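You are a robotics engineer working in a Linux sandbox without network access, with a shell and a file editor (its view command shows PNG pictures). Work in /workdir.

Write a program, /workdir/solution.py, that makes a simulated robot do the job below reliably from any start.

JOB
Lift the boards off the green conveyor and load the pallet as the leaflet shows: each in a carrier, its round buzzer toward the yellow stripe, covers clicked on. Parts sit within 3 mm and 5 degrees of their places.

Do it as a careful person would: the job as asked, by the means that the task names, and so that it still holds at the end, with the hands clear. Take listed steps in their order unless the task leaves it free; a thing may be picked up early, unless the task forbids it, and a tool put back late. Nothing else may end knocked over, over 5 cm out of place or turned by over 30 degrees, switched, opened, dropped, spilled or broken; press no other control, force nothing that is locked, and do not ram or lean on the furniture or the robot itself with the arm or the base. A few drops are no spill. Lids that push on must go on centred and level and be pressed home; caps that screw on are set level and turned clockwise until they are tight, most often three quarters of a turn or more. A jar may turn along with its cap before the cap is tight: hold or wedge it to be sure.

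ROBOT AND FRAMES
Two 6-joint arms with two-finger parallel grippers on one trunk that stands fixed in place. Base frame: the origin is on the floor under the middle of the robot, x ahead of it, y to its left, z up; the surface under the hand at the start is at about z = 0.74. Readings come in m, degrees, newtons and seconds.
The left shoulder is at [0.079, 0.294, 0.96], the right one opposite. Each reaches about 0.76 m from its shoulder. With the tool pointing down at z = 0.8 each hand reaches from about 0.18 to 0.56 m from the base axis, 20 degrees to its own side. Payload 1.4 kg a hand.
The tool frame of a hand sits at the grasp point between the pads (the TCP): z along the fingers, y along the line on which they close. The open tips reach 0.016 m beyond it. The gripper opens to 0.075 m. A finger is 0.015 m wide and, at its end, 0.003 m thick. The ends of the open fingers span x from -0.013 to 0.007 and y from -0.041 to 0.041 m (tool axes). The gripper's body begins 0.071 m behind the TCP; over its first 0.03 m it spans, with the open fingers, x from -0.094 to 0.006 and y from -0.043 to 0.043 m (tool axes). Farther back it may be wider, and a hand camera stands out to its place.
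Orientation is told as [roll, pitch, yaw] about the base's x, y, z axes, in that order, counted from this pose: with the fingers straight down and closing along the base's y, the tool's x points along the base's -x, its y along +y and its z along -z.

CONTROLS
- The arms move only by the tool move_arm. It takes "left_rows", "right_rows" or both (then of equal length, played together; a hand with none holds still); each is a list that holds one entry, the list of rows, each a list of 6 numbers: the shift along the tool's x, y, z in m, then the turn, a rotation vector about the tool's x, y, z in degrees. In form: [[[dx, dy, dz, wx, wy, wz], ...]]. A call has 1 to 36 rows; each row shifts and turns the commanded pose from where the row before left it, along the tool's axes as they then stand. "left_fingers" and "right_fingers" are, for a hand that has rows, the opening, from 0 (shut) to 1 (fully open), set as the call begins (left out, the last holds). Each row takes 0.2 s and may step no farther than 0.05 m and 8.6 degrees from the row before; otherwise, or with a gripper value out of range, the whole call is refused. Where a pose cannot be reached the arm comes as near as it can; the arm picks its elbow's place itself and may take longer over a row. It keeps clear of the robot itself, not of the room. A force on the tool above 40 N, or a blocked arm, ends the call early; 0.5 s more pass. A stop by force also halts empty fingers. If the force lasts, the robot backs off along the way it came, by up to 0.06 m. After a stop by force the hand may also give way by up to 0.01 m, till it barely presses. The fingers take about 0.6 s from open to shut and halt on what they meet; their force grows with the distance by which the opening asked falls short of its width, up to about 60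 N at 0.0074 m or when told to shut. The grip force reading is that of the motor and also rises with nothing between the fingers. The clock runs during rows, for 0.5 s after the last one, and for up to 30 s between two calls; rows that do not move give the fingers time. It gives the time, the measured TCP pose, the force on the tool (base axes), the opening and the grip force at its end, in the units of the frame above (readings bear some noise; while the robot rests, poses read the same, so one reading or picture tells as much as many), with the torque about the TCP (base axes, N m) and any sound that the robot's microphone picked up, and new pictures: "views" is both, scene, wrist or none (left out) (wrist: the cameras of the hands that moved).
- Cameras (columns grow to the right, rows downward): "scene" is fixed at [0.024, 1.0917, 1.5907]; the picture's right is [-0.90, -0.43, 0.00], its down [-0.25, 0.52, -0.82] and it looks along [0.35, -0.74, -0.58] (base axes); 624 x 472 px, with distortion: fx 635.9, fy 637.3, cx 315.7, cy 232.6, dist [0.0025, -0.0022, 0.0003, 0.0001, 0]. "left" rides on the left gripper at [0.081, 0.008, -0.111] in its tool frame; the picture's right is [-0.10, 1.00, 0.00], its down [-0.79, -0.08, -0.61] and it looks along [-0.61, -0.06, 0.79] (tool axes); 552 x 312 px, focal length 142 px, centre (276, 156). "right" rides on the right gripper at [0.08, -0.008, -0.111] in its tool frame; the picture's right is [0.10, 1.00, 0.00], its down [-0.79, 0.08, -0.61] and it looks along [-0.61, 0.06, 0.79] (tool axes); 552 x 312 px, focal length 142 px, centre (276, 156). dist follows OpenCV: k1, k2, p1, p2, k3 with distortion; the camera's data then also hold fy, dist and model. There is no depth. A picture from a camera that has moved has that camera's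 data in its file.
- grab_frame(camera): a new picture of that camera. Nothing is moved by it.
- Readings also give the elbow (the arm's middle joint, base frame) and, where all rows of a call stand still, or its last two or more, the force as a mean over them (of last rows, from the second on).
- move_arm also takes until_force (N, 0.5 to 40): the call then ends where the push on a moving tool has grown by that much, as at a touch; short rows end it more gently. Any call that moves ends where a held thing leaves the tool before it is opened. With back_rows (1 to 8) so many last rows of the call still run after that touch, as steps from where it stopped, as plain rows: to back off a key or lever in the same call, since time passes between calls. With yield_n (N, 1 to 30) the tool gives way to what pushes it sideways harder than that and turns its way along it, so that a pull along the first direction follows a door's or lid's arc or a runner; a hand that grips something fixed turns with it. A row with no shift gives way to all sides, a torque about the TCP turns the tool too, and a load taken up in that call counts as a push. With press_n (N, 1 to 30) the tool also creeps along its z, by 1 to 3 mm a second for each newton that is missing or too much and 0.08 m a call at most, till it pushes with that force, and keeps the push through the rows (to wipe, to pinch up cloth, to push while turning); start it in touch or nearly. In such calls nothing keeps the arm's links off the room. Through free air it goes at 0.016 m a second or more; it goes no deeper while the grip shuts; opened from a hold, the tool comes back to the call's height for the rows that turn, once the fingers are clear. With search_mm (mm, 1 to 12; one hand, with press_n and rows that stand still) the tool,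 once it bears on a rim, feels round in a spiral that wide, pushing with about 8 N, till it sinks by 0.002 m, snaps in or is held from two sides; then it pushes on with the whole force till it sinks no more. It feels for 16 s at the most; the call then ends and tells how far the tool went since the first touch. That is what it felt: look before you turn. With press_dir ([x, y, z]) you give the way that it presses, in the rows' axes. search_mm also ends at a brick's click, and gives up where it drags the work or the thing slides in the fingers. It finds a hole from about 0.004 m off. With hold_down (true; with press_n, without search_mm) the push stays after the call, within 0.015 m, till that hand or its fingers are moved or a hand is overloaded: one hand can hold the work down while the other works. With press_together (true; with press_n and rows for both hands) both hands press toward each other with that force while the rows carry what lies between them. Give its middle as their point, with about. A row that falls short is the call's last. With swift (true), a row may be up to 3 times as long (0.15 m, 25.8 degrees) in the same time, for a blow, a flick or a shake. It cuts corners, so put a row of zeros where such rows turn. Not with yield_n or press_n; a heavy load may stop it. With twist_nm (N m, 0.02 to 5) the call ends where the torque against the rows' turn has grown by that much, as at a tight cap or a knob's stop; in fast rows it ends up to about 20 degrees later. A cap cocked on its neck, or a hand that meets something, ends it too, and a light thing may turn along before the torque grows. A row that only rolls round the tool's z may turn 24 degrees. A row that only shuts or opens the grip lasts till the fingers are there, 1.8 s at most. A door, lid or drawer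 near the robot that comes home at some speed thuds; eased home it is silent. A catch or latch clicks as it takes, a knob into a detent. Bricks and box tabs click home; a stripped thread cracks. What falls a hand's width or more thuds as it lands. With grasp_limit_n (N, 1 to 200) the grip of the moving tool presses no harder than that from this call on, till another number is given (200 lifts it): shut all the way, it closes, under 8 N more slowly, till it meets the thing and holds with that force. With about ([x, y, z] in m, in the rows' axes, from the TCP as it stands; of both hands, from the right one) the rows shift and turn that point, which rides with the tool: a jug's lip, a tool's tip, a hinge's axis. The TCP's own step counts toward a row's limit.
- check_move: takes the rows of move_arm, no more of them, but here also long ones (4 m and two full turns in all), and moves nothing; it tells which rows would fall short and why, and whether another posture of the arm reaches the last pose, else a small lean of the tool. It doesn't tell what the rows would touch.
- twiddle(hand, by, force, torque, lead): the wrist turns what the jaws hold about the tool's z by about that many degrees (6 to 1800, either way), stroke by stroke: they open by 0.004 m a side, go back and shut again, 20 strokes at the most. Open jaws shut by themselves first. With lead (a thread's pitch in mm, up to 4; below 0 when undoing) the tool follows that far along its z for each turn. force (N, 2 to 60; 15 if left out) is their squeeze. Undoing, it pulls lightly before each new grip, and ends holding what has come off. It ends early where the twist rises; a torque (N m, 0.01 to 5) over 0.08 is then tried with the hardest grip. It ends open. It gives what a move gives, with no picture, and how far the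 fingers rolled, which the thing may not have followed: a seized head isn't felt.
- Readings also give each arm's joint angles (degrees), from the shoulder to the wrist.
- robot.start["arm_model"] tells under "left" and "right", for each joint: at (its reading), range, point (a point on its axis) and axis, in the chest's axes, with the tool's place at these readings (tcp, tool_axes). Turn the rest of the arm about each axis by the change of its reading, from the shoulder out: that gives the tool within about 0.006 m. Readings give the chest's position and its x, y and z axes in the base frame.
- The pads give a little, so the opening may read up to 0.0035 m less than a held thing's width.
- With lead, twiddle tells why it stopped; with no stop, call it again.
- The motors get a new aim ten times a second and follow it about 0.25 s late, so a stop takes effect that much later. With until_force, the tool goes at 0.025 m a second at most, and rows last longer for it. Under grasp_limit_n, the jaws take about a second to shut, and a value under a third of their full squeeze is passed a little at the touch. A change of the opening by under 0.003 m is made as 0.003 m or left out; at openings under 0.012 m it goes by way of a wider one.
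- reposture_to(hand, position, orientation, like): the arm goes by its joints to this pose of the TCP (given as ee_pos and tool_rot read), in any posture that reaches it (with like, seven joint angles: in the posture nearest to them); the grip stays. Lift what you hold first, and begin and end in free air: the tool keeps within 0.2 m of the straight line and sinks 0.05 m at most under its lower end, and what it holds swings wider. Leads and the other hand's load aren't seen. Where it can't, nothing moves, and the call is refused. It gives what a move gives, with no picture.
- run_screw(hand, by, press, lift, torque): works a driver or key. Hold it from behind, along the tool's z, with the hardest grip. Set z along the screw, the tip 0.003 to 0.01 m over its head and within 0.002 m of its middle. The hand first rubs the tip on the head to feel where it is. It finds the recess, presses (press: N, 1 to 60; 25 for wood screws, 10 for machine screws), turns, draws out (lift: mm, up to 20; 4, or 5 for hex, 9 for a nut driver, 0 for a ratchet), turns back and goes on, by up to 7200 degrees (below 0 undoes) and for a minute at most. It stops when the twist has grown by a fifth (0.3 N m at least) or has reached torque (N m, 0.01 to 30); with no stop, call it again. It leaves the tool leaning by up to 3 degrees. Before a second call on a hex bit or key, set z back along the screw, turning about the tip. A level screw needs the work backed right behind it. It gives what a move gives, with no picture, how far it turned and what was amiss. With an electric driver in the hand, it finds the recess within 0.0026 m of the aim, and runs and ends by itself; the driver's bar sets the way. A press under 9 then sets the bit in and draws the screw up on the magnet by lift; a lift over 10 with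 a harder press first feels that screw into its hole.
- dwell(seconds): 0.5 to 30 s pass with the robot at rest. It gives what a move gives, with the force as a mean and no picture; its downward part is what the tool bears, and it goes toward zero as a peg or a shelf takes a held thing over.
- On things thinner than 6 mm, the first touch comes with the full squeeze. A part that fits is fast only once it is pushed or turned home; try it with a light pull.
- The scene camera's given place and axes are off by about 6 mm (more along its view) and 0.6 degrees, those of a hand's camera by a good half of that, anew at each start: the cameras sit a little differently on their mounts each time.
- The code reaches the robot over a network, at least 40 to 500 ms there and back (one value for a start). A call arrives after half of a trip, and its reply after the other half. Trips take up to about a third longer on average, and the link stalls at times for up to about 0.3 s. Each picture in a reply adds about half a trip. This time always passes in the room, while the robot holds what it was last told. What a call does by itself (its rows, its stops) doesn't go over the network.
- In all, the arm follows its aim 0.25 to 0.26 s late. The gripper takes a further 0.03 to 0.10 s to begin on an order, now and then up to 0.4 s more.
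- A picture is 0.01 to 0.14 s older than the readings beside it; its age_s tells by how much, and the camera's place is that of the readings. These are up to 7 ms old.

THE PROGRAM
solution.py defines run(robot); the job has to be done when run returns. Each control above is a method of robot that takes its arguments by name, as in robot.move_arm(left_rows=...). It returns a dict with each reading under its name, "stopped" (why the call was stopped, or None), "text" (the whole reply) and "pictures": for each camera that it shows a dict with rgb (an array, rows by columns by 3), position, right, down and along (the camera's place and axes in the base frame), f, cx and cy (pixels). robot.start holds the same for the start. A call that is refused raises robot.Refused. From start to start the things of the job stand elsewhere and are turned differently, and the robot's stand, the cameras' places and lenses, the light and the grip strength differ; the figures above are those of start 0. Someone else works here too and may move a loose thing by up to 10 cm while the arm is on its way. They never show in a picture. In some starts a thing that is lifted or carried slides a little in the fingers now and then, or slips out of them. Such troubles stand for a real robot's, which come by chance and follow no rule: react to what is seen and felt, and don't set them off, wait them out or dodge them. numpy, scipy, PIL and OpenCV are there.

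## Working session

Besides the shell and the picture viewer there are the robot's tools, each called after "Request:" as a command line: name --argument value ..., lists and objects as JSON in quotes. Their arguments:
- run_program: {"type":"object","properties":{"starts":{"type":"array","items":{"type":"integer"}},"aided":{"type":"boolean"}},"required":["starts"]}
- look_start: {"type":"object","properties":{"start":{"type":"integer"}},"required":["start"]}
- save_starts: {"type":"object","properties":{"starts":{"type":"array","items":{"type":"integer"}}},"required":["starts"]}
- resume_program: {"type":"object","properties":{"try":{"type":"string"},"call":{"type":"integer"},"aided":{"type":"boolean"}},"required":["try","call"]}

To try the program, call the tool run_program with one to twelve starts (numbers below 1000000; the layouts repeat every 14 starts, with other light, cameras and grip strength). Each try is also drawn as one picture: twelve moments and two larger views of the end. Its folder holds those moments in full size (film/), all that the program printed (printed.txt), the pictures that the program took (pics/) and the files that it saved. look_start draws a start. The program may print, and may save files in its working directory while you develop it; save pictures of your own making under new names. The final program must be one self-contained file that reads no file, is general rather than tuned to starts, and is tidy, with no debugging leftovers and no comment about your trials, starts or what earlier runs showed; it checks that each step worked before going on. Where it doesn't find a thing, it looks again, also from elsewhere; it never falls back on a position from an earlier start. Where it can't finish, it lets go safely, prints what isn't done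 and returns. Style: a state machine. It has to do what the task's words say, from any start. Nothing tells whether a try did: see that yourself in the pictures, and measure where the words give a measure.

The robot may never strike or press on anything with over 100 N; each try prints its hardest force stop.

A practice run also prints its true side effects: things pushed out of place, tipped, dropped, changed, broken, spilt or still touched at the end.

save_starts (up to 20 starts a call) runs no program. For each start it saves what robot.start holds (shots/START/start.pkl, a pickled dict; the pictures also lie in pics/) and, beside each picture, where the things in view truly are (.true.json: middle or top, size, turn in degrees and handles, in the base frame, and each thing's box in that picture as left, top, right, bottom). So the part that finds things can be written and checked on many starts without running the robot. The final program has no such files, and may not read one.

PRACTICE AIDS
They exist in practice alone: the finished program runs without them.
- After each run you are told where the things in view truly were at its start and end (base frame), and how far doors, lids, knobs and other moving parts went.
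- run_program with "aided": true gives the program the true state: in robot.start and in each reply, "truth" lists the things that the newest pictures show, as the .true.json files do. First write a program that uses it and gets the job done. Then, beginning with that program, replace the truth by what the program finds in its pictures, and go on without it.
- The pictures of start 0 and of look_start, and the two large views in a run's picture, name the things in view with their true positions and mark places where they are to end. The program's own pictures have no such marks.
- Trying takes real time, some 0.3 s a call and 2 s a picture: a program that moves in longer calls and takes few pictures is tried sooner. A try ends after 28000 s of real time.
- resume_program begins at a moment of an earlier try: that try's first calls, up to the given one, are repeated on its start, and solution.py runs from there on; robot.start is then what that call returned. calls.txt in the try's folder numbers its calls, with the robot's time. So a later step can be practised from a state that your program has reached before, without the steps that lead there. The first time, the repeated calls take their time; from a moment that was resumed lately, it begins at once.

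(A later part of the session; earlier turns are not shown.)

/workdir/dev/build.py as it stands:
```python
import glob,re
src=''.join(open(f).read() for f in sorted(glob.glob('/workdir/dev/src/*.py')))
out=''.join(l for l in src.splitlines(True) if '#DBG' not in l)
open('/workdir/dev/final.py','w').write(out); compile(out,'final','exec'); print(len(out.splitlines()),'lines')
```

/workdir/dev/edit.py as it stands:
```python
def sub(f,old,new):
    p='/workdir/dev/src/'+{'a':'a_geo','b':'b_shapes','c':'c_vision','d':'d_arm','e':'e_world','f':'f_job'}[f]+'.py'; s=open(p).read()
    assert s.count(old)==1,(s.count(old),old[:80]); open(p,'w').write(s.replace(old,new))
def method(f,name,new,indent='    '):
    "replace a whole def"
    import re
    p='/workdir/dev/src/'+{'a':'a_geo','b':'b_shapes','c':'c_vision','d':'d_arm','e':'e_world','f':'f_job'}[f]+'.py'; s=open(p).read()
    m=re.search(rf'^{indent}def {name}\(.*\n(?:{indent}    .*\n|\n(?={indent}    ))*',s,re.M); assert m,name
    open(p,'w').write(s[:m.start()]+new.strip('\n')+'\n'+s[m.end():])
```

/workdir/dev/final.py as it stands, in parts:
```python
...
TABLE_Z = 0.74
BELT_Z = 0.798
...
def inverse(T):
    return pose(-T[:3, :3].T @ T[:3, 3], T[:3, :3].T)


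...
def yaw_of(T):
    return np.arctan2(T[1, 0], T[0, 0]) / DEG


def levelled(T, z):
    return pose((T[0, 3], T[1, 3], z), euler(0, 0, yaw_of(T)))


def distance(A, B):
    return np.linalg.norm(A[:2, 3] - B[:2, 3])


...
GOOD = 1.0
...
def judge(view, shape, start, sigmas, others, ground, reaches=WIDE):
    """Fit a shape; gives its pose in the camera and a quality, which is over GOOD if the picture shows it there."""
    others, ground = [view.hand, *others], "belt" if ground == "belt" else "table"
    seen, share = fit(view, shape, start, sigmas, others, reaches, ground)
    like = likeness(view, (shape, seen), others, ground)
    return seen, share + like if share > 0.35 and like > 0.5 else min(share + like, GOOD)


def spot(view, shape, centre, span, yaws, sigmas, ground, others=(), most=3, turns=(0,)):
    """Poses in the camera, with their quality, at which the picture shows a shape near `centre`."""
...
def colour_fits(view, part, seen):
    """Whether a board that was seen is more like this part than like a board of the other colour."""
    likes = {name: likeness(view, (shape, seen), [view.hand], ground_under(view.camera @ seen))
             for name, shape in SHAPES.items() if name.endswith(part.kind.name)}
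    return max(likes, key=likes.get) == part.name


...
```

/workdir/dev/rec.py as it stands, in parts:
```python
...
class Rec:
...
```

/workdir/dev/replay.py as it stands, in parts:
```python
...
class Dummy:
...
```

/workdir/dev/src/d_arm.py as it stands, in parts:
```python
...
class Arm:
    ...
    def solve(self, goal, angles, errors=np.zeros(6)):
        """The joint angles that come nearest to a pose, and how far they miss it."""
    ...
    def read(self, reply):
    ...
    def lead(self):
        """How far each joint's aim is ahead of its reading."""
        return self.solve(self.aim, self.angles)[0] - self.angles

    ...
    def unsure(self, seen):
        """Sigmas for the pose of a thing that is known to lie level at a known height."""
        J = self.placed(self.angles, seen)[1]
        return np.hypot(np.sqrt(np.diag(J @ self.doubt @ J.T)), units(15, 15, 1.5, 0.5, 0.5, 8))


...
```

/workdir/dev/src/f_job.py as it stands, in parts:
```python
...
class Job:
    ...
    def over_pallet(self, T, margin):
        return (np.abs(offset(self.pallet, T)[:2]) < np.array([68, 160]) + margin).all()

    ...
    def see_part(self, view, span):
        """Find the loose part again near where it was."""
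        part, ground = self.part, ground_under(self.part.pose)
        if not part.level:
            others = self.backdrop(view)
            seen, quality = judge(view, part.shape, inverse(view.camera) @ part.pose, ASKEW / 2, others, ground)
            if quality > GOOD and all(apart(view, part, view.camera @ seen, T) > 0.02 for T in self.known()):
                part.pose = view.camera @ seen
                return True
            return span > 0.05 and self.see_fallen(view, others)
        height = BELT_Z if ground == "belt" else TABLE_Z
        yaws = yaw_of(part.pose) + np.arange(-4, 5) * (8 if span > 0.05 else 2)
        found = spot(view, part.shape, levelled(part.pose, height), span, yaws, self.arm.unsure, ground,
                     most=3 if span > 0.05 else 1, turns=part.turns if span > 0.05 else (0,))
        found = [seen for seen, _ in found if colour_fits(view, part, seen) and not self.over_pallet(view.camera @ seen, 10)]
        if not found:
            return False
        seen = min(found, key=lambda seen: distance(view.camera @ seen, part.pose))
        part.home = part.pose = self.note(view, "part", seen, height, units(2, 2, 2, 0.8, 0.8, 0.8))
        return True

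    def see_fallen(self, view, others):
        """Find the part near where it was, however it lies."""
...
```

View /tmp/a.png

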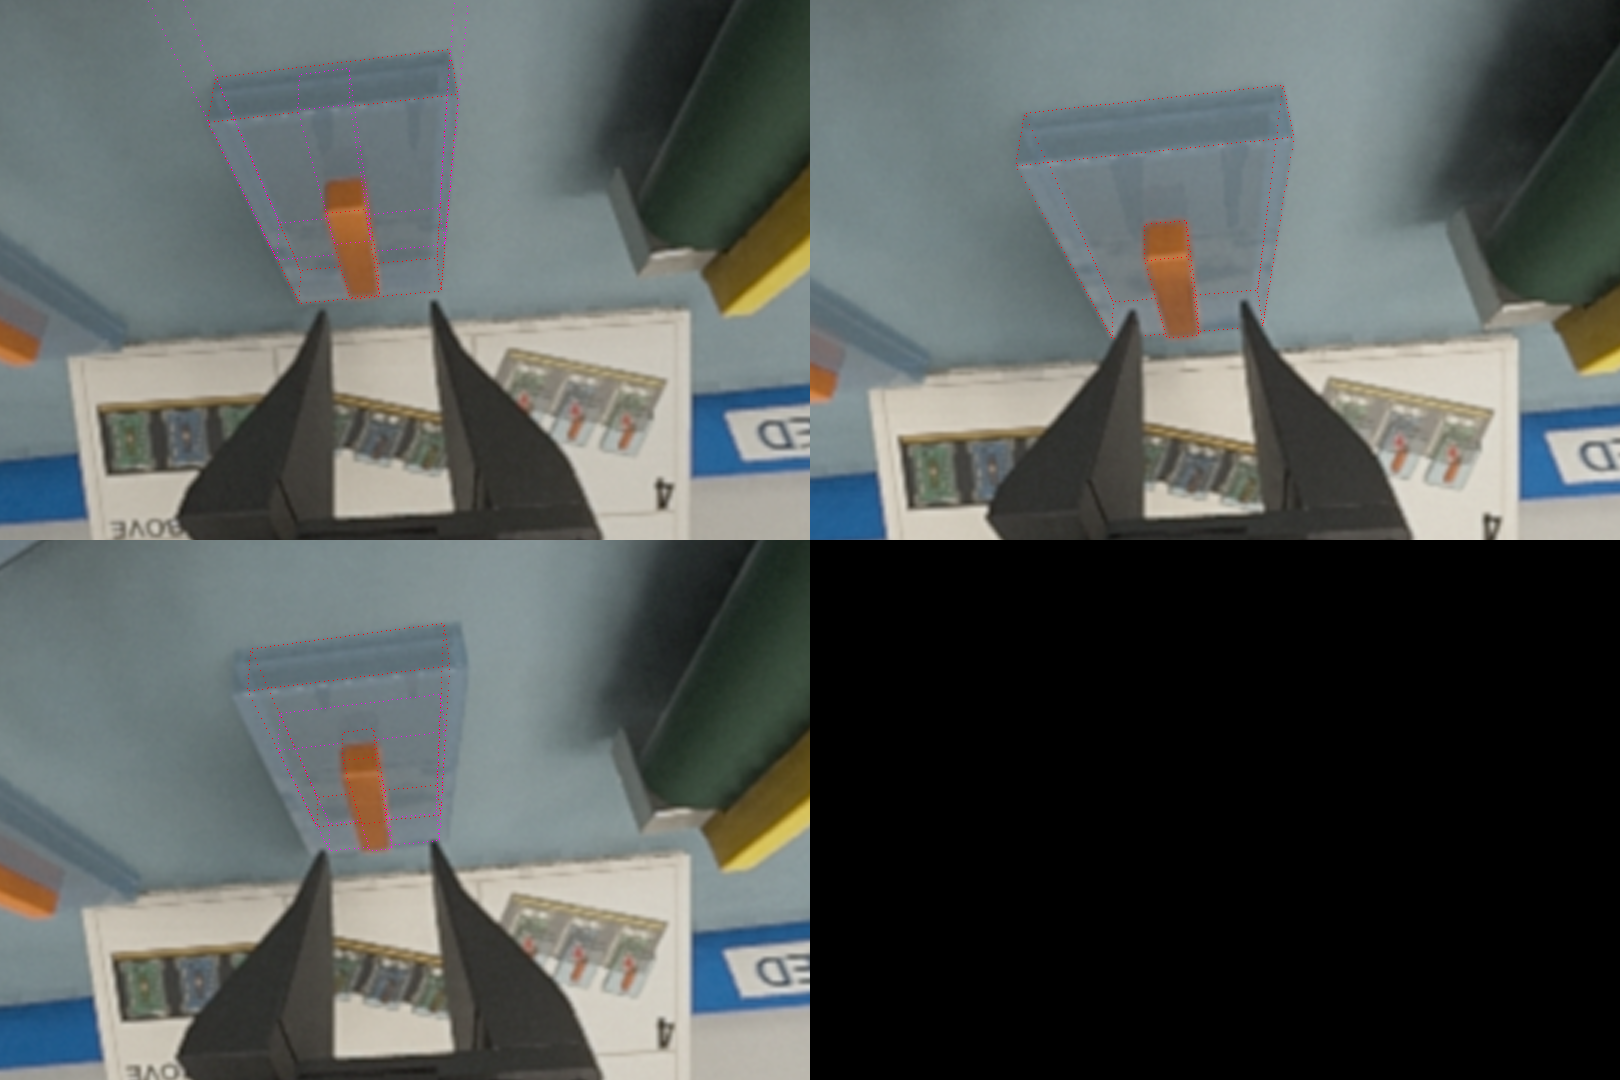

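```bash
cd /workdir; cat dev/t45.py; cat > /tmp/v.py <<'E'
import sys; sys.path.insert(0,'/workdir/dev')
from replay import *
import replay as R
run,a,b=sys.argv[1],int(sys.argv[2]),int(sys.argv[3])
m=types.ModuleType('main'); sys.modules['main']=m; exec(compile(open(f'/workdir/runs/{run}/main.py').read(),'main','exec'),m.__dict__)
os.chdir('/tmp'); rec=Rec(Dummy(),(run,b)); m.P=lambda *a:None; m.TRUTH=rec.truth
go=m.Arm.go
def g(s,*goals,**k):
    a0=s.angles; want=s.solve(goals[-1],s.angles,s.errors)[0]; bias,slack=s.bias,s.slack
    go(s,*goals,**k)
    n=len(rec.log)-1
    if n>=a: print(n,s.side[0],'q',s.angles.round(0),'move',(want-a0).round(1),'err',(s.angles-want).round(1),'lead',s.lead().round(1),'\n       bias',bias.round(1),'slack',slack.round(1))
m.Arm.go=g
try: m.Job(rec).run()
except End: pass
E
(python3 /tmp/v.py 029_start30 217 230 > /tmp/o1 & python3 /tmp/v.py 029_start38 203 228 >/tmp/o2; wait); cat /tmp/o1 /tmp/o2
```

```text
from dbg import *
import sys
L=pickle.load(open(f'/workdir/runs/{sys.argv[1]}/log.pkl','rb')); side=sys.argv[2]
for i in range(int(sys.argv[3]),int(sys.argv[4])+1):
    n,k,r=L[i]
    if n=='move_arm' and side+'_rows' in k: print(i,len(k[side+'_rows'][0]),r[side+'_ee_pos'],r[side+'_tool_rot'],r[side+'_joint angles'],r[side+'_force'],r['time_s'])
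print(L[int(sys.argv[4])][2]['text'])
The carrier for the right slot has slipped.
Looking for the carrier for the right slot.
Setting the carrier for the right slot down, to take it anew.
217 l q [ 36.  42.  58.  53. 106.  32.] move [ 10.1   3.8 -23.1   1.4  15.3  18.4] err [ 0.3  0.6 -0.6  0.1 -0.4 -0.2] lead [ 0.   1.2  0.9 -2.1  0.1  0.8] 
       bias [-0.2  0.3  0.9 -1.4 -0.9  0.2] slack [0.5 1.6 0.6 0.5 0.5 0.5]
219 l q [ 35.  73.  32.  39. 114.  31.] move [ -1.1  30.8 -27.  -13.8   8.3  -0.5] err [-0.3  0.3  0.5  0.2 -0.1 -0.5] lead [-0.5 -1.7  1.1 -2.3 -0.   0.5] 
       bias [-0.3  0.1  1.1 -1.5 -0.7  0.2] slack [0.5 1.4 0.5 0.5 0.6 0.5]
221 l q [ 34.  77.  28.  36. 114.  31.] move [-0.1  4.5 -4.  -1.7  0.   0.3] err [-0.4  0.3 -0.3 -1.3 -0.1 -0.3] lead [-0.4  1.1  0.8 -0.9 -0.   1.1] 
       bias [-0.3 -0.   1.  -1.6 -0.7  0.2] slack [0.5 1.5 0.4 0.6 0.6 0.5]
223 l q [ 35.  78.  27.  36. 114.  31.] move [ 0.4  1.8 -2.7  1.8  0.2  0.4] err [-0.1 -1.   1.6 -1.5 -0.2 -0.4] lead [ 0.3  2.3 -0.9  0.7  0.1  1.3] 
       bias [-0.2 -0.1  1.1 -1.4 -0.7  0.3] slack [0.4 1.4 0.4 0.5 0.6 0.6]
225 l q [ 35.  79.  25.  38. 114.  31.] move [ 0.4  2.1 -4.   2.7 -0.   0.4] err [-0.1 -0.4  1.8 -1.1 -0.1 -0.3] lead [ 0.4  2.  -1.4  0.5 -0.   1.4] 
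       bias [-0.1  0.1  0.9 -1.1 -0.6  0.5] slack [0.4 1.5 0.5 0.6 0.7 0.6]
227 l q [ 35.  80.  24.  39. 114.  32.] move [ 0.   0.9 -2.8  2.3 -0.3  0.4] err [ 0.   0.3  2.4 -0.8  0.1  0.1] lead [ 0.3  1.5 -2.4  0.6 -1.4  1.2] 
       bias [-0.1  0.2  0.6 -0.9 -0.6  0.6] slack [0.4 1.6 0.6 0.7 0.7 0.7]
229 l q [ 35.  79.  27.  37. 114.  32.] move [-0.1  1.9 -3.4 -0.3 -0.2  0.1] err [-0.1 -2.5  5.2 -1.3  0.2 -0. ] lead [-0.   4.3 -5.2 -1.  -1.6  1. ] 
       bias [-0.1  0.1  0.4 -0.7 -0.7  0.6] slack [0.4 1.6 0.7 0.8 0.7 0.7]
Setting the cover for the middle slot down, to take it anew.
The green board for the left slot doesn't sit right; taking it again.
203 l q [ 34.  57.  31.  72. 111.  33.] move [ 38.   47.3 -68.9  -3.2  16.4  34.2] err [-0.3  2.6 -4.9  1.6  0.5  0.1] lead [ 0.4 -1.2  4.5 -0.8  0.1  0.5] 
       bias [-0.1  0.1 -0.   0.1 -0.  -0.2] slack [0.3 1.4 0.4 0.7 0.6 0.7]
205 l q [ 22.  66.  42.  50. 101.  15.] move [-11.4   6.6  13.8 -21.4 -10.  -17.7] err [-0.7  2.2 -2.2  0.1  0.2 -0.2] lead [ 0.3 -1.1  2.7 -0.7 -0.9 -0.7] 
       bias [-0.  -0.1  0.2 -0.1 -0.2 -0.2] slack [0.4 1.3 0.3 0.5 0.5 0.7]
207 l q [ 23.  71.  38.  50. 101.  16.] move [ 0.7  2.7 -0.8 -1.9  0.4  0.7] err [-0.2  1.9 -3.4  1.9  0.1 -0. ] lead [ 0.6 -1.1  3.4 -2.6  0.2  0.5] 
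       bias [-0.  -0.3  0.4 -0.1 -0.2 -0.2] slack [0.4 1.1 0.4 0.5 0.5 0.7]
209 l q [ 23.  71.  38.  50. 101.  16.] move [ 0.4 -0.7  1.9 -1.6 -0.   0.1] err [-0.1  0.7 -1.9  1.1  0.2 -0. ] lead [ 0.5 -2.3  2.8 -2.1  0.   0.5] 
       bias [ 0.1 -0.5  0.6 -0.3 -0.3 -0.2] slack [0.4 1.  0.3 0.7 0.5 0.7]
211 l q [ 23.  72.  39.  47. 101.  16.] move [ 0.1  0.2  3.5 -3.6 -0.1  0.1] err [-0.   1.  -2.5  0.9  0.1  0.1] lead [ 0.5 -0.8  3.7 -2.2 -0.5  0.5] 
       bias [ 0.1 -0.8  0.8 -0.5 -0.3 -0.2] slack [0.4 1.1 0.4 0.8 0.5 0.7]
212 l q [ 23.  71.  40.  47. 101.  16.] move [ 0.  -1.   2.5 -0.9 -0.1 -0.1] err [ 0.   0.7 -2.   0.6  0.1  0.1] lead [ 0.5 -2.6  3.6 -2.2 -0.8  0.1] 
       bias [ 0.1 -0.8  1.  -0.8 -0.3 -0.2] slack [0.4 1.1 0.6 0.9 0.5 0.7]
213 l q [ 23.  71.  39.  47. 101.  16.] move [-0.  -0.7  2.  -0.6 -0.1 -0.1] err [-0.   0.9 -2.3  0.6 -0.  -0. ] lead [ 0.4 -3.1  4.2 -2.5 -0.7 -0.5] 
       bias [ 0.1 -1.   1.2 -0.9 -0.3 -0.2] slack [0.4 1.3 0.7 1.  0.5 0.7]
214 l q [ 23.  72.  30.  54. 101.  16.] move [-0.  -1.2 -6.6  7.9 -0.  -0. ] err [ 0.   1.6 -3.  -0.   0.1  0. ] lead [ 0.4 -3.9  3.6  0.  -0.8 -0.5] 
       bias [ 0.1 -1.2  1.4 -1.1 -0.3 -0.2] slack [0.4 1.4 0.8 1.1 0.5 0.7]
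215 l q [ 23.  63.  45.  46. 102.  15.] move [ 0.2 -7.3 13.2 -5.5  0.5 -0.1] err [-0.1 -1.7  2.  -3.1 -0.  -0.3] lead [ 0.6 -0.9  0.3  0.9  0.2 -0.6] 
       bias [ 0.1 -1.2  1.7 -1.1 -0.3 -0.2] slack [0.4 1.4 0.7 1.1 0.5 0.7]
217 l q [ 24.  67.  38.  48. 103.  16.] move [ 0.6  4.2 -5.9  0.2  1.6  1.3] err [-0.   0.4 -1.7  1.4  0.  -0.3] lead [ 0.6 -0.1  2.6 -1.3  0.2  0.8] 
       bias [ 0.1 -1.   1.4 -0.9 -0.3 -0.1] slack [0.4 1.3 0.6 1.  0.5 0.6]
219 l q [ 23.  64.  47.  46. 102.  16.] move [-0.6 -4.4  8.  -0.3 -1.8 -0.9] err [-0.2  1.   1.2 -1.6  0.4  0.3] lead [-0.1 -3.2  0.9 -0.5 -1.1 -0.9] 
       bias [ 0.1 -1.1  1.7 -1.1 -0.3  0. ] slack [0.4 1.2 0.4 0.9 0.5 0.7]
221 l q [ 23.  65.  48.  42. 102.  15.] move [ 0.1  0.7  2.6 -3.9 -0.1 -0.3] err [-0.   0.5 -2.2  0.5 -0.  -0.1] lead [ 0.2 -0.5  4.  -2.2 -0.9 -0.7] 
       bias [ 0.2 -1.3  1.4 -0.9 -0.4 -0.1] slack [0.4 1.3 0.3 0.8 0.5 0.7]
223 l q [ 23.  64.  50.  40. 102.  15.] move [-0.  -0.5  3.3 -1.6 -0.1  0. ] err [-0.1  0.  -1.  -0.7  0.  -0.2] lead [ 0.2 -2.7  3.1 -1.3 -0.9 -0.6] 
       bias [ 0.2 -1.5  1.7 -1.1 -0.4 -0.1] slack [0.4 1.2 0.4 0.9 0.5 0.7]
225 l q [ 23.  66.  52.  38. 102.  15.] move [ 0.   1.2  2.1 -1.7  0.   0.1] err [ 0.1  0.1 -0.8 -0.  -0.  -0.1] lead [ 0.3 -0.4  3.3 -1.6 -0.7  0.4] 
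       bias [ 0.2 -1.5  1.9 -0.9 -0.4 -0.1] slack [0.4 1.2 0.6 0.8 0.5 0.7]
226 l q [ 23.  66.  52.  38. 102.  16.] move [-0.1 -0.1  0.8  0.   0.   0.1] err [-0.1  0.1 -0.6 -0.1 -0.   0.2] lead [ 0.2 -1.1  3.3 -1.4 -0.5  0.4] 
       bias [ 0.2 -1.5  2.1 -0.9 -0.4 -0.1] slack [0.4 1.2 0.7 0.8 0.5 0.7]
227 l q [ 23.  65.  52.  38. 102.  15.] move [ 0.1 -0.1  0.6  0.1  0.  -0.2] err [ 0.1 -0.1 -0.3 -0.2 -0.1  0.1] lead [ 0.4 -2.   3.4 -0.8 -0.3 -0.8] 
       bias [ 0.2 -1.5  2.3 -0.9 -0.4 -0.1] slack [0.4 1.2 0.8 0.8 0.5 0.7]
```

```bash
cd /workdir; cat > /tmp/ed.py <<'E'
import sys; sys.path.insert(0,'/workdir/dev')
from edit import *
sub('f','''        height = BELT_Z if ground == "belt" else TABLE_Z
        yaws = yaw_of(part.pose) + np.arange(-4, 5) * (8 if span > 0.05 else 2)
        found = spot(view, part.shape, levelled(part.pose, height), span, yaws, self.arm.unsure, ground,
                     most=3 if span > 0.05 else 1, turns=part.turns if span > 0.05 else (0,))
        found = [seen for seen, _ in found if colour_fits(view, part, seen) and not self.over_pallet(view.camera @ seen, 10)]
        if not found:
            return False
        seen = min(found, key=lambda seen: distance(view.camera @ seen, part.pose))
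''','''        height = BELT_Z if ground == "belt" else TABLE_Z
        last = levelled(part.pose, height)
        start, yaws = inverse(view.camera) @ last, yaw_of(last) + np.arange(-4, 5) * (8 if span > 0.05 else 2)
        found = [judge(view, part.shape, start, self.arm.unsure(start), (), ground)]
        found += spot(view, part.shape, last, span, yaws, self.arm.unsure, ground,
                      most=3 if span > 0.05 else 1, turns=part.turns if span > 0.05 else (0,))
        found = [(seen, quality) for seen, quality in found
                 if quality > GOOD and colour_fits(view, part, seen) and not self.over_pallet(view.camera @ seen, 10)]
        if not found:
            return False
        seen = max(found, key=lambda item: item[1] - 5 * distance(view.camera @ item[0], last))[0]
''')
E
python3 /tmp/ed.py; python3 dev/build.py; python3 /tmp/unused.py
```

```text
1453 lines
never read: ['_', '__init__', '__str__', 'approach', 'calibrate', 'check', 'choose', 'click', 'drag', 'find', 'finish', 'grasp', 'hand_on', 'inspect', 'recover', 'release', 'seek', 'set_down']
undefined: []
125 0
```

Request:
run_program --starts '[42,43,44,45,46,47,48,49,50,30,32]' --aided true

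```text
start 42: the program ran to its end; ended at 552 s after 287 calls; force stops 0; side effects: none; picture: runs/030_start42/film.png
truly, at the start (base frame, m): board pallet middle [0.449, -0.02, 0.751], turned -91.0 degrees; aluminium board carrier middle [0.562, -0.252, 0.753], turned -84.0 degrees; aluminium board carrier middle [0.431, -0.288, 0.753], turned -82.0 degrees; aluminium board carrier middle [0.392, -0.46, 0.753], turned -100.0 degrees; green controller board middle [0.512, 0.374, 0.805], turned -87.0 degrees; blue controller board middle [0.519, 0.475, 0.805], turned -100.0 degrees; green controller board middle [0.513, 0.293, 0.805], turned -88.0 degrees; transit cover middle [0.594, 0.119, 0.758], turned -98.0 degrees; transit cover middle [0.599, 0.001, 0.758], turned -98.0 degrees; transit cover middle [0.595, -0.144, 0.758], turned -90.0 degrees
truly, at the end (base frame, m): board pallet middle [0.449, -0.02, 0.751], turned -91.0 degrees; aluminium board carrier middle [0.455, 0.084, 0.766], turned -92.0 degrees; aluminium board carrier middle [0.452, -0.021, 0.766], turned -91.0 degrees; aluminium board carrier middle [0.45, -0.124, 0.766], turned -91.0 degrees; green controller board middle [0.45, -0.124, 0.781], turned -92.0 degrees; blue controller board middle [0.452, -0.022, 0.781], turned -91.0 degrees; green controller board middle [0.455, 0.083, 0.781], turned -92.0 degrees; transit cover middle [0.455, 0.084, 0.79], turned -92.0 degrees; transit cover middle [0.452, -0.021, 0.79], turned -91.0 degrees; transit cover middle [0.45, -0.124, 0.79], turned -91.0 degrees
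The green board for the right slot has slipped.
Looking for the green board for the right slot.
The green board for the left slot doesn't sit right; taking it again.

start 43: the program ran to its end; ended at 513 s after 276 calls; force stops 0; side effects: none; picture: runs/030_start43/film.png
truly, at the start (base frame, m): board pallet middle [0.407, -0.01, 0.751], turned -105.0 degrees; aluminium board carrier middle [0.51, -0.251, 0.753], turned -93.0 degrees; aluminium board carrier middle [0.566, -0.355, 0.753], turned -82.0 degrees; aluminium board carrier middle [0.413, -0.387, 0.753], turned -63.0 degrees; green controller board middle [0.508, 0.367, 0.805], turned -83.0 degrees; blue controller board middle [0.519, 0.47, 0.805], turned -90.0 degrees; green controller board middle [0.513, 0.26, 0.805], turned -93.0 degrees; transit cover middle [0.6, 0.128, 0.758], turned -83.0 degrees; transit cover middle [0.604, 0.02, 0.758], turned -94.0 degrees; transit cover middle [0.602, -0.13, 0.758], turned -111.0 degrees
truly, at the end (base frame, m): board pallet middle [0.407, -0.01, 0.751], turned -105.0 degrees; aluminium board carrier middle [0.439, 0.089, 0.766], turned -105.0 degrees; aluminium board carrier middle [0.385, -0.112, 0.766], turned -105.0 degrees; aluminium board carrier middle [0.411, -0.012, 0.766], turned -105.0 degrees; green controller board middle [0.385, -0.113, 0.781], turned -105.0 degrees; blue controller board middle [0.41, -0.012, 0.781], turned -105.0 degrees; green controller board middle [0.44, 0.088, 0.781], turned -105.0 degrees; transit cover middle [0.439, 0.089, 0.79], turned -105.0 degrees; transit cover middle [0.411, -0.012, 0.79], turned -105.0 degrees; transit cover middle [0.385, -0.112, 0.79], turned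 -105.0 degrees

start 44: the program ran to its end; ended at 686 s after 365 calls; force stops 0; side effects: none; picture: runs/030_start44/film.png
truly, at the start (base frame, m): board pallet middle [0.417, 0.015, 0.751], turned -102.0 degrees; aluminium board carrier middle [0.531, -0.24, 0.753], turned -105.0 degrees; aluminium board carrier middle [0.485, -0.348, 0.753], turned -81.0 degrees; aluminium board carrier middle [0.628, -0.458, 0.753], turned -59.0 degrees; green controller board middle [0.521, 0.363, 0.805], turned -79.0 degrees; blue controller board middle [0.521, 0.496, 0.805], turned -96.0 degrees; green controller board middle [0.52, 0.275, 0.805], turned -93.0 degrees; transit cover middle [0.61, 0.107, 0.758], turned -112.0 degrees; transit cover middle [0.643, -0.017, 0.758], turned -86.0 degrees; transit cover middle [0.646, -0.122, 0.758], turned -101.0 degrees
truly, at the end (base frame, m): board pallet middle [0.417, 0.015, 0.751], turned -103.0 degrees; aluminium board carrier middle [0.444, 0.115, 0.766], turned -103.0 degrees; aluminium board carrier middle [0.422, 0.014, 0.766], turned -103.0 degrees; aluminium board carrier middle [0.398, -0.088, 0.766], turned -103.0 degrees; green controller board middle [0.398, -0.089, 0.781], turned -102.0 degrees; blue controller board middle [0.421, 0.014, 0.781], turned -103.0 degrees; green controller board middle [0.445, 0.114, 0.781], turned -103.0 degrees; transit cover middle [0.444, 0.115, 0.79], turned -103.0 degrees; transit cover middle [0.422, 0.014, 0.79], turned -103.0 degrees; transit cover middle [0.398, -0.088, 0.79], turned -103.0 degrees
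The carrier for the middle slot has slipped.
Looking for the carrier for the middle slot.
The green board for the right slot doesn't sit right; taking it again.
The green board for the left slot doesn't sit right; taking it again.
Setting the cover for the right slot down, to take it anew.

start 45: the program ran to its end; ended at 437 s after 267 calls; force stops 0; side effects: none; picture: runs/030_start45/film.png
truly, at the start (base frame, m): board pallet middle [0.408, 0.0, 0.751], turned -85.0 degrees; aluminium board carrier middle [0.461, -0.255, 0.753], turned -88.0 degrees; aluminium board carrier middle [0.529, -0.347, 0.753], turned -82.0 degrees; aluminium board carrier middle [0.387, -0.392, 0.753], turned -57.0 degrees; green controller board middle [0.523, 0.368, 0.805], turned -85.0 degrees; blue controller board middle [0.522, 0.512, 0.805], turned -97.0 degrees; green controller board middle [0.534, 0.274, 0.805], turned -93.0 degrees; transit cover middle [0.596, 0.157, 0.758], turned -96.0 degrees; transit cover middle [0.612, 0.016, 0.758], turned -66.0 degrees; transit cover middle [0.584, -0.118, 0.758], turned -105.0 degrees
truly, at the end (base frame, m): board pallet middle [0.408, 0.0, 0.751], turned -85.0 degrees; aluminium board carrier middle [0.413, 0.0, 0.766], turned -85.0 degrees; aluminium board carrier middle [0.422, -0.102, 0.766], turned -85.0 degrees; aluminium board carrier middle [0.404, 0.105, 0.766], turned -85.0 degrees; green controller board middle [0.421, -0.103, 0.781], turned -85.0 degrees; blue controller board middle [0.412, -0.001, 0.781], turned -85.0 degrees; green controller board middle [0.405, 0.104, 0.781], turned -85.0 degrees; transit cover middle [0.404, 0.105, 0.79], turned -85.0 degrees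; transit cover middle [0.413, 0.0, 0.79], turned -85.0 degrees; transit cover middle [0.422, -0.102, 0.79], turned -85.0 degrees
The green board for the left slot doesn't sit right; taking it again.

start 46: the program ran to its end; ended at 534 s after 310 calls; force stops 0; side effects: none; picture: runs/030_start46/film.png
truly, at the start (base frame, m): board pallet middle [0.413, -0.017, 0.751], turned -93.0 degrees; aluminium board carrier middle [0.535, -0.24, 0.753], turned -94.0 degrees; aluminium board carrier middle [0.541, -0.344, 0.753], turned -91.0 degrees; aluminium board carrier middle [0.433, -0.464, 0.753], turned -94.0 degrees; green controller board middle [0.521, 0.369, 0.805], turned -80.0 degrees; blue controller board middle [0.517, 0.493, 0.805], turned -105.0 degrees; green controller board middle [0.511, 0.28, 0.805], turned -91.0 degrees; transit cover middle [0.59, 0.092, 0.758], turned -80.0 degrees; transit cover middle [0.6, -0.013, 0.758], turned -92.0 degrees; transit cover middle [0.568, -0.113, 0.758], turned -83.0 degrees
truly, at the end (base frame, m): board pallet middle [0.413, -0.017, 0.751], turned -93.0 degrees; aluminium board carrier middle [0.416, -0.017, 0.766], turned -93.0 degrees; aluminium board carrier middle [0.423, 0.085, 0.766], turned -93.0 degrees; aluminium board carrier middle [0.411, -0.121, 0.766], turned -93.0 degrees; green controller board middle [0.412, -0.122, 0.781], turned -93.0 degrees; blue controller board middle [0.415, -0.016, 0.781], turned -93.0 degrees; green controller board middle [0.423, 0.085, 0.781], turned -93.0 degrees; transit cover middle [0.423, 0.085, 0.79], turned -94.0 degrees; transit cover middle [0.416, -0.017, 0.79], turned -93.0 degrees; transit cover middle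 [0.411, -0.121, 0.79], turned -93.0 degrees
The carrier for the middle slot has slipped.
Looking for the carrier for the middle slot.
The carrier for the left slot has slipped.
Looking for the carrier for the left slot.
The green board for the right slot doesn't sit right; taking it again.

start 47: the program ran to its end; ended at 1237 s after 645 calls; force stops 0; side effects: none; picture: runs/030_start47/film.png
truly, at the start (base frame, m): board pallet middle [0.461, -0.018, 0.751], turned -89.0 degrees; aluminium board carrier middle [0.459, -0.244, 0.753], turned -102.0 degrees; aluminium board carrier middle [0.532, -0.345, 0.753], turned -92.0 degrees; aluminium board carrier middle [0.46, -0.465, 0.753], turned -104.0 degrees; green controller board middle [0.521, 0.364, 0.805], turned -84.0 degrees; blue controller board middle [0.516, 0.486, 0.805], turned -99.0 degrees; green controller board middle [0.512, 0.26, 0.805], turned -90.0 degrees; transit cover middle [0.61, 0.121, 0.758], turned -98.0 degrees; transit cover middle [0.61, 0.012, 0.758], turned -105.0 degrees; transit cover middle [0.609, -0.146, 0.758], turned -95.0 degrees
truly, at the end (base frame, m): board pallet middle [0.462, -0.018, 0.751], turned -89.0 degrees; aluminium board carrier middle [0.466, -0.018, 0.766], turned -89.0 degrees; aluminium board carrier middle [0.464, 0.087, 0.766], turned -89.0 degrees; aluminium board carrier middle [0.467, -0.121, 0.766], turned -89.0 degrees; green controller board middle [0.468, -0.121, 0.781], turned -89.0 degrees; blue controller board middle [0.466, -0.017, 0.781], turned -89.0 degrees; green controller board middle [0.463, 0.087, 0.781], turned -89.0 degrees; transit cover middle [0.464, 0.087, 0.79], turned -89.0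 degrees; transit cover middle [0.466, -0.018, 0.79], turned -89.0 degrees; transit cover middle [0.467, -0.121, 0.79], turned -89.0 degrees
The green board for the left slot doesn't sit right; taking it again.
Setting the cover for the right slot down, to take it anew.
Setting the cover for the right slot down, to take it anew.
Setting the cover for the right slot down, to take it anew.
The cover for the right slot has slipped.
Looking for the cover for the right slot.
Setting the cover for the right slot down, to take it anew.

start 48: the program ran to its end; ended at 446 s after 280 calls; force stops 0; side effects: none; picture: runs/030_start48/film.png
truly, at the start (base frame, m): board pallet middle [0.434, 0.032, 0.751], turned -100.0 degrees; aluminium board carrier middle [0.591, -0.227, 0.753], turned -60.0 degrees; aluminium board carrier middle [0.429, -0.233, 0.753], turned -89.0 degrees; aluminium board carrier middle [0.428, -0.343, 0.753], turned -126.0 degrees; green controller board middle [0.51, 0.369, 0.805], turned -81.0 degrees; blue controller board middle [0.512, 0.489, 0.805], turned -96.0 degrees; green controller board middle [0.522, 0.284, 0.805], turned -91.0 degrees; transit cover middle [0.601, 0.092, 0.758], turned -81.0 degrees; transit cover middle [0.608, -0.006, 0.758], turned -89.0 degrees; transit cover middle [0.611, -0.106, 0.758], turned -89.0 degrees
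truly, at the end (base frame, m): board pallet middle [0.434, 0.032, 0.751], turned -100.0 degrees; aluminium board carrier middle [0.421, -0.071, 0.766], turned -100.0 degrees; aluminium board carrier middle [0.455, 0.133, 0.766], turned -100.0 degrees; aluminium board carrier middle [0.438, 0.032, 0.766], turned -100.0 degrees; green controller board middle [0.421, -0.072, 0.781], turned -100.0 degrees; blue controller board middle [0.437, 0.032, 0.781], turned -100.0 degrees; green controller board middle [0.456, 0.132, 0.781], turned -99.0 degrees; transit cover middle [0.455, 0.133, 0.79], turned -100.0 degrees; transit cover middle [0.438, 0.032, 0.79], turned -100.0 degrees; transit cover middle [0.421, -0.071, 0.79], turned -100.0 degrees

start 49: the program ran to its end; ended at 619 s after 356 calls; force stops 0; side effects: none; picture: runs/030_start49/film.png
truly, at the start (base frame, m): board pallet middle [0.423, 0.015, 0.751], turned -103.0 degrees; aluminium board carrier middle [0.421, -0.238, 0.753], turned -75.0 degrees; aluminium board carrier middle [0.567, -0.356, 0.753], turned -97.0 degrees; aluminium board carrier middle [0.411, -0.457, 0.753], turned -105.0 degrees; green controller board middle [0.52, 0.37, 0.805], turned -84.0 degrees; blue controller board middle [0.516, 0.473, 0.805], turned -102.0 degrees; green controller board middle [0.529, 0.277, 0.805], turned -93.0 degrees; transit cover middle [0.619, 0.103, 0.758], turned -66.0 degrees; transit cover middle [0.613, -0.006, 0.758], turned -92.0 degrees; transit cover middle [0.61, -0.159, 0.758], turned -57.0 degrees
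truly, at the end (base frame, m): board pallet middle [0.423, 0.015, 0.751], turned -103.0 degrees; aluminium board carrier middle [0.45, 0.116, 0.766], turned -103.0 degrees; aluminium board carrier middle [0.428, 0.015, 0.766], turned -103.0 degrees; aluminium board carrier middle [0.405, -0.087, 0.766], turned -103.0 degrees; green controller board middle [0.404, -0.087, 0.781], turned -103.0 degrees; blue controller board middle [0.429, 0.014, 0.781], turned -103.0 degrees; green controller board middle [0.45, 0.116, 0.781], turned -103.0 degrees; transit cover middle [0.45, 0.116, 0.79], turned -103.0 degrees; transit cover middle [0.428, 0.015, 0.79], turned -103.0 degrees; transit cover middle [0.405, -0.087, 0.79], turned -103.0 degrees
The carrier for the middle slot has slipped.
Looking for the carrier for the middle slot.
The green board for the right slot doesn't sit right; taking it again.
The blue board for the middle slot doesn't sit right; taking it again.
The green board for the left slot doesn't sit right; taking it again.

start 50: the program ran to its end; ended at 491 s after 279 calls; force stops 0; side effects: none; picture: runs/030_start50/film.png
truly, at the start (base frame, m): board pallet middle [0.43, 0.021, 0.751], turned -105.0 degrees; aluminium board carrier middle [0.485, -0.241, 0.753], turned -90.0 degrees; aluminium board carrier middle [0.52, -0.344, 0.753], turned -104.0 degrees; aluminium board carrier middle [0.482, -0.489, 0.753], turned -119.0 degrees; green controller board middle [0.521, 0.366, 0.805], turned -80.0 degrees; blue controller board middle [0.514, 0.476, 0.805], turned -89.0 degrees; green controller board middle [0.52, 0.275, 0.805], turned -93.0 degrees; transit cover middle [0.61, 0.095, 0.758], turned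 -90.0 degrees; transit cover middle [0.61, -0.007, 0.758], turned -89.0 degrees; transit cover middle [0.608, -0.114, 0.758], turned -87.0 degrees
truly, at the end (base frame, m): board pallet middle [0.43, 0.021, 0.751], turned -105.0 degrees; aluminium board carrier middle [0.461, 0.12, 0.766], turned -105.0 degrees; aluminium board carrier middle [0.433, 0.02, 0.766], turned -105.0 degrees; aluminium board carrier middle [0.406, -0.081, 0.766], turned -105.0 degrees; green controller board middle [0.405, -0.082, 0.781], turned -105.0 degrees; blue controller board middle [0.432, 0.019, 0.781], turned -105.0 degrees; green controller board middle [0.461, 0.119, 0.781], turned -105.0 degrees; transit cover middle [0.461, 0.12, 0.79], turned -105.0 degrees; transit cover middle [0.433, 0.02, 0.79], turned -105.0 degrees; transit cover middle [0.406, -0.081, 0.79], turned -105.0 degrees

start 30: the program ran to its end; ended at 642 s after 329 calls; force stops 0; side effects: none; picture: runs/030_start30/film.png
truly, at the start (base frame, m): board pallet middle [0.417, 0.015, 0.751], turned -102.0 degrees; aluminium board carrier middle [0.531, -0.24, 0.753], turned -105.0 degrees; aluminium board carrier middle [0.485, -0.348, 0.753], turned -81.0 degrees; aluminium board carrier middle [0.628, -0.458, 0.753], turned -59.0 degrees; green controller board middle [0.521, 0.363, 0.805], turned -79.0 degrees; blue controller board middle [0.521, 0.496, 0.805], turned -96.0 degrees; green controller board middle [0.52, 0.275, 0.805], turned -93.0 degrees; transit cover middle [0.61, 0.107, 0.758], turned -112.0 degrees; transit cover middle [0.643, -0.017, 0.758], turned -86.0 degrees; transit cover middle [0.646, -0.122, 0.758], turned -101.0 degrees
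truly, at the end (base frame, m): board pallet middle [0.417, 0.015, 0.751], turned -102.0 degrees; aluminium board carrier middle [0.444, 0.116, 0.766], turned -103.0 degrees; aluminium board carrier middle [0.421, 0.015, 0.766], turned -102.0 degrees; aluminium board carrier middle [0.4, -0.088, 0.766], turned -103.0 degrees; green controller board middle [0.399, -0.088, 0.781], turned -103.0 degrees; blue controller board middle [0.421, 0.014, 0.781], turned -102.0 degrees; green controller board middle [0.445, 0.116, 0.781], turned -102.0 degrees; transit cover middle [0.444, 0.116, 0.79], turned -103.0 degrees; transit cover middle [0.421, 0.015, 0.79], turned -103.0 degrees; transit cover middle [0.4, -0.088, 0.79], turned -103.0 degrees
The green board for the left slot doesn't sit right; taking it again.
Setting the cover for the middle slot down, to take it anew.
Setting the cover for the right slot down, to take it anew.

start 32: the program ran to its end; ended at 515 s after 260 calls; force stops 0; side effects: none; picture: runs/030_start32/film.png
truly, at the start (base frame, m): board pallet middle [0.413, -0.017, 0.751], turned -93.0 degrees; aluminium board carrier middle [0.535, -0.24, 0.753], turned -94.0 degrees; aluminium board carrier middle [0.541, -0.344, 0.753], turned -91.0 degrees; aluminium board carrier middle [0.433, -0.464, 0.753], turned -94.0 degrees; green controller board middle [0.521, 0.369, 0.805], turned -80.0 degrees; blue controller board middle [0.517, 0.493, 0.805], turned -105.0 degrees; green controller board middle [0.511, 0.28, 0.805], turned -91.0 degrees; transit cover middle [0.59, 0.092, 0.758], turned -80.0 degrees; transit cover middle [0.6, -0.013, 0.758], turned -92.0 degrees; transit cover middle [0.568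, -0.113, 0.758], turned -83.0 degrees
truly, at the end (base frame, m): board pallet middle [0.413, -0.017, 0.751], turned -93.0 degrees; aluminium board carrier middle [0.416, -0.017, 0.766], turned -93.0 degrees; aluminium board carrier middle [0.422, 0.087, 0.766], turned -93.0 degrees; aluminium board carrier middle [0.412, -0.121, 0.766], turned -93.0 degrees; green controller board middle [0.412, -0.121, 0.781], turned -93.0 degrees; blue controller board middle [0.416, -0.018, 0.781], turned -93.0 degrees; green controller board middle [0.422, 0.086, 0.781], turned -93.0 degrees; transit cover middle [0.422, 0.087, 0.79], turned -94.0 degrees; transit cover middle [0.416, -0.017, 0.79], turned -93.0 degrees; transit cover middle [0.412, -0.121, 0.79], turned -93.0 degrees
The green board for the right slot doesn't sit right; taking it again.
```

```bash
cd /workdir; ls; ls runs | tail -20; wc -l dev/src/*.py; cat dev/flow.sh
```

```text
dev
pics
runs
shots
solution.py
start0
029_start33
029_start34
029_start35
029_start36
029_start37
029_start38
029_start39
029_start40
029_start41
030_start30
030_start32
030_start42
030_start43
030_start44
030_start45
030_start46
030_start47
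030_start48
030_start49
030_start50
   90 dev/src/a_geo.py
  144 dev/src/b_shapes.py
  258 dev/src/c_vision.py
  200 dev/src/d_arm.py
  175 dev/src/e_world.py
  608 dev/src/f_job.py
 1475 total
#!/bin/bash
# flow.sh prefix : the unusual transitions of each try
for d in /workdir/runs/$1*; do echo -n "$(basename $d): "; python3 - $d <<'PY'
import sys,re
normal=dict(CALIBRATE='CHOOSE',CHOOSE='FIND INSPECT',FIND='APPROACH',APPROACH='GRASP',GRASP='CARRY',CARRY='SEAT',SEAT='RELEASE CLICK',CLICK='RELEASE',RELEASE='CHECK',CHECK='CHOOSE',INSPECT='FINISH')
last=None; out=[]; t0=0
for l in open(sys.argv[1]+'/dev.txt'):
    w=l.split(); n=int(w[0][1:-1])
    if w[1].isupper() and w[1] not in('CHECKED','REPLAY'):
        who=''.join({'carrier':'c','green':'g','blue':'b','cover':'v','left':'L','middle':'M','right':'R'}.get(x,'') for x in w[2:])
        if last=='SEAT' and n-t0>16: out.append(f'(long seat {who} {t0}-{n})')
        if last and w[1] not in normal.get(last,'').split(): out.append(f'{n}:{last.lower()}>{w[1]} {who}')
        last=w[1]; t0=n
    elif w[1]=='reply':
        s=' '.join(k for k in ('pop','thud','left the tool','limit','crack') if k in l)+(' blocked' if 'blocked' in l and 'snap' not in l else '')
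        if s: out.append(f'{n}:<{s}>')
    elif w[1]=='injected': out.append(f'{n}:<INJECTED>')
print(', '.join(out))
PY
done
```

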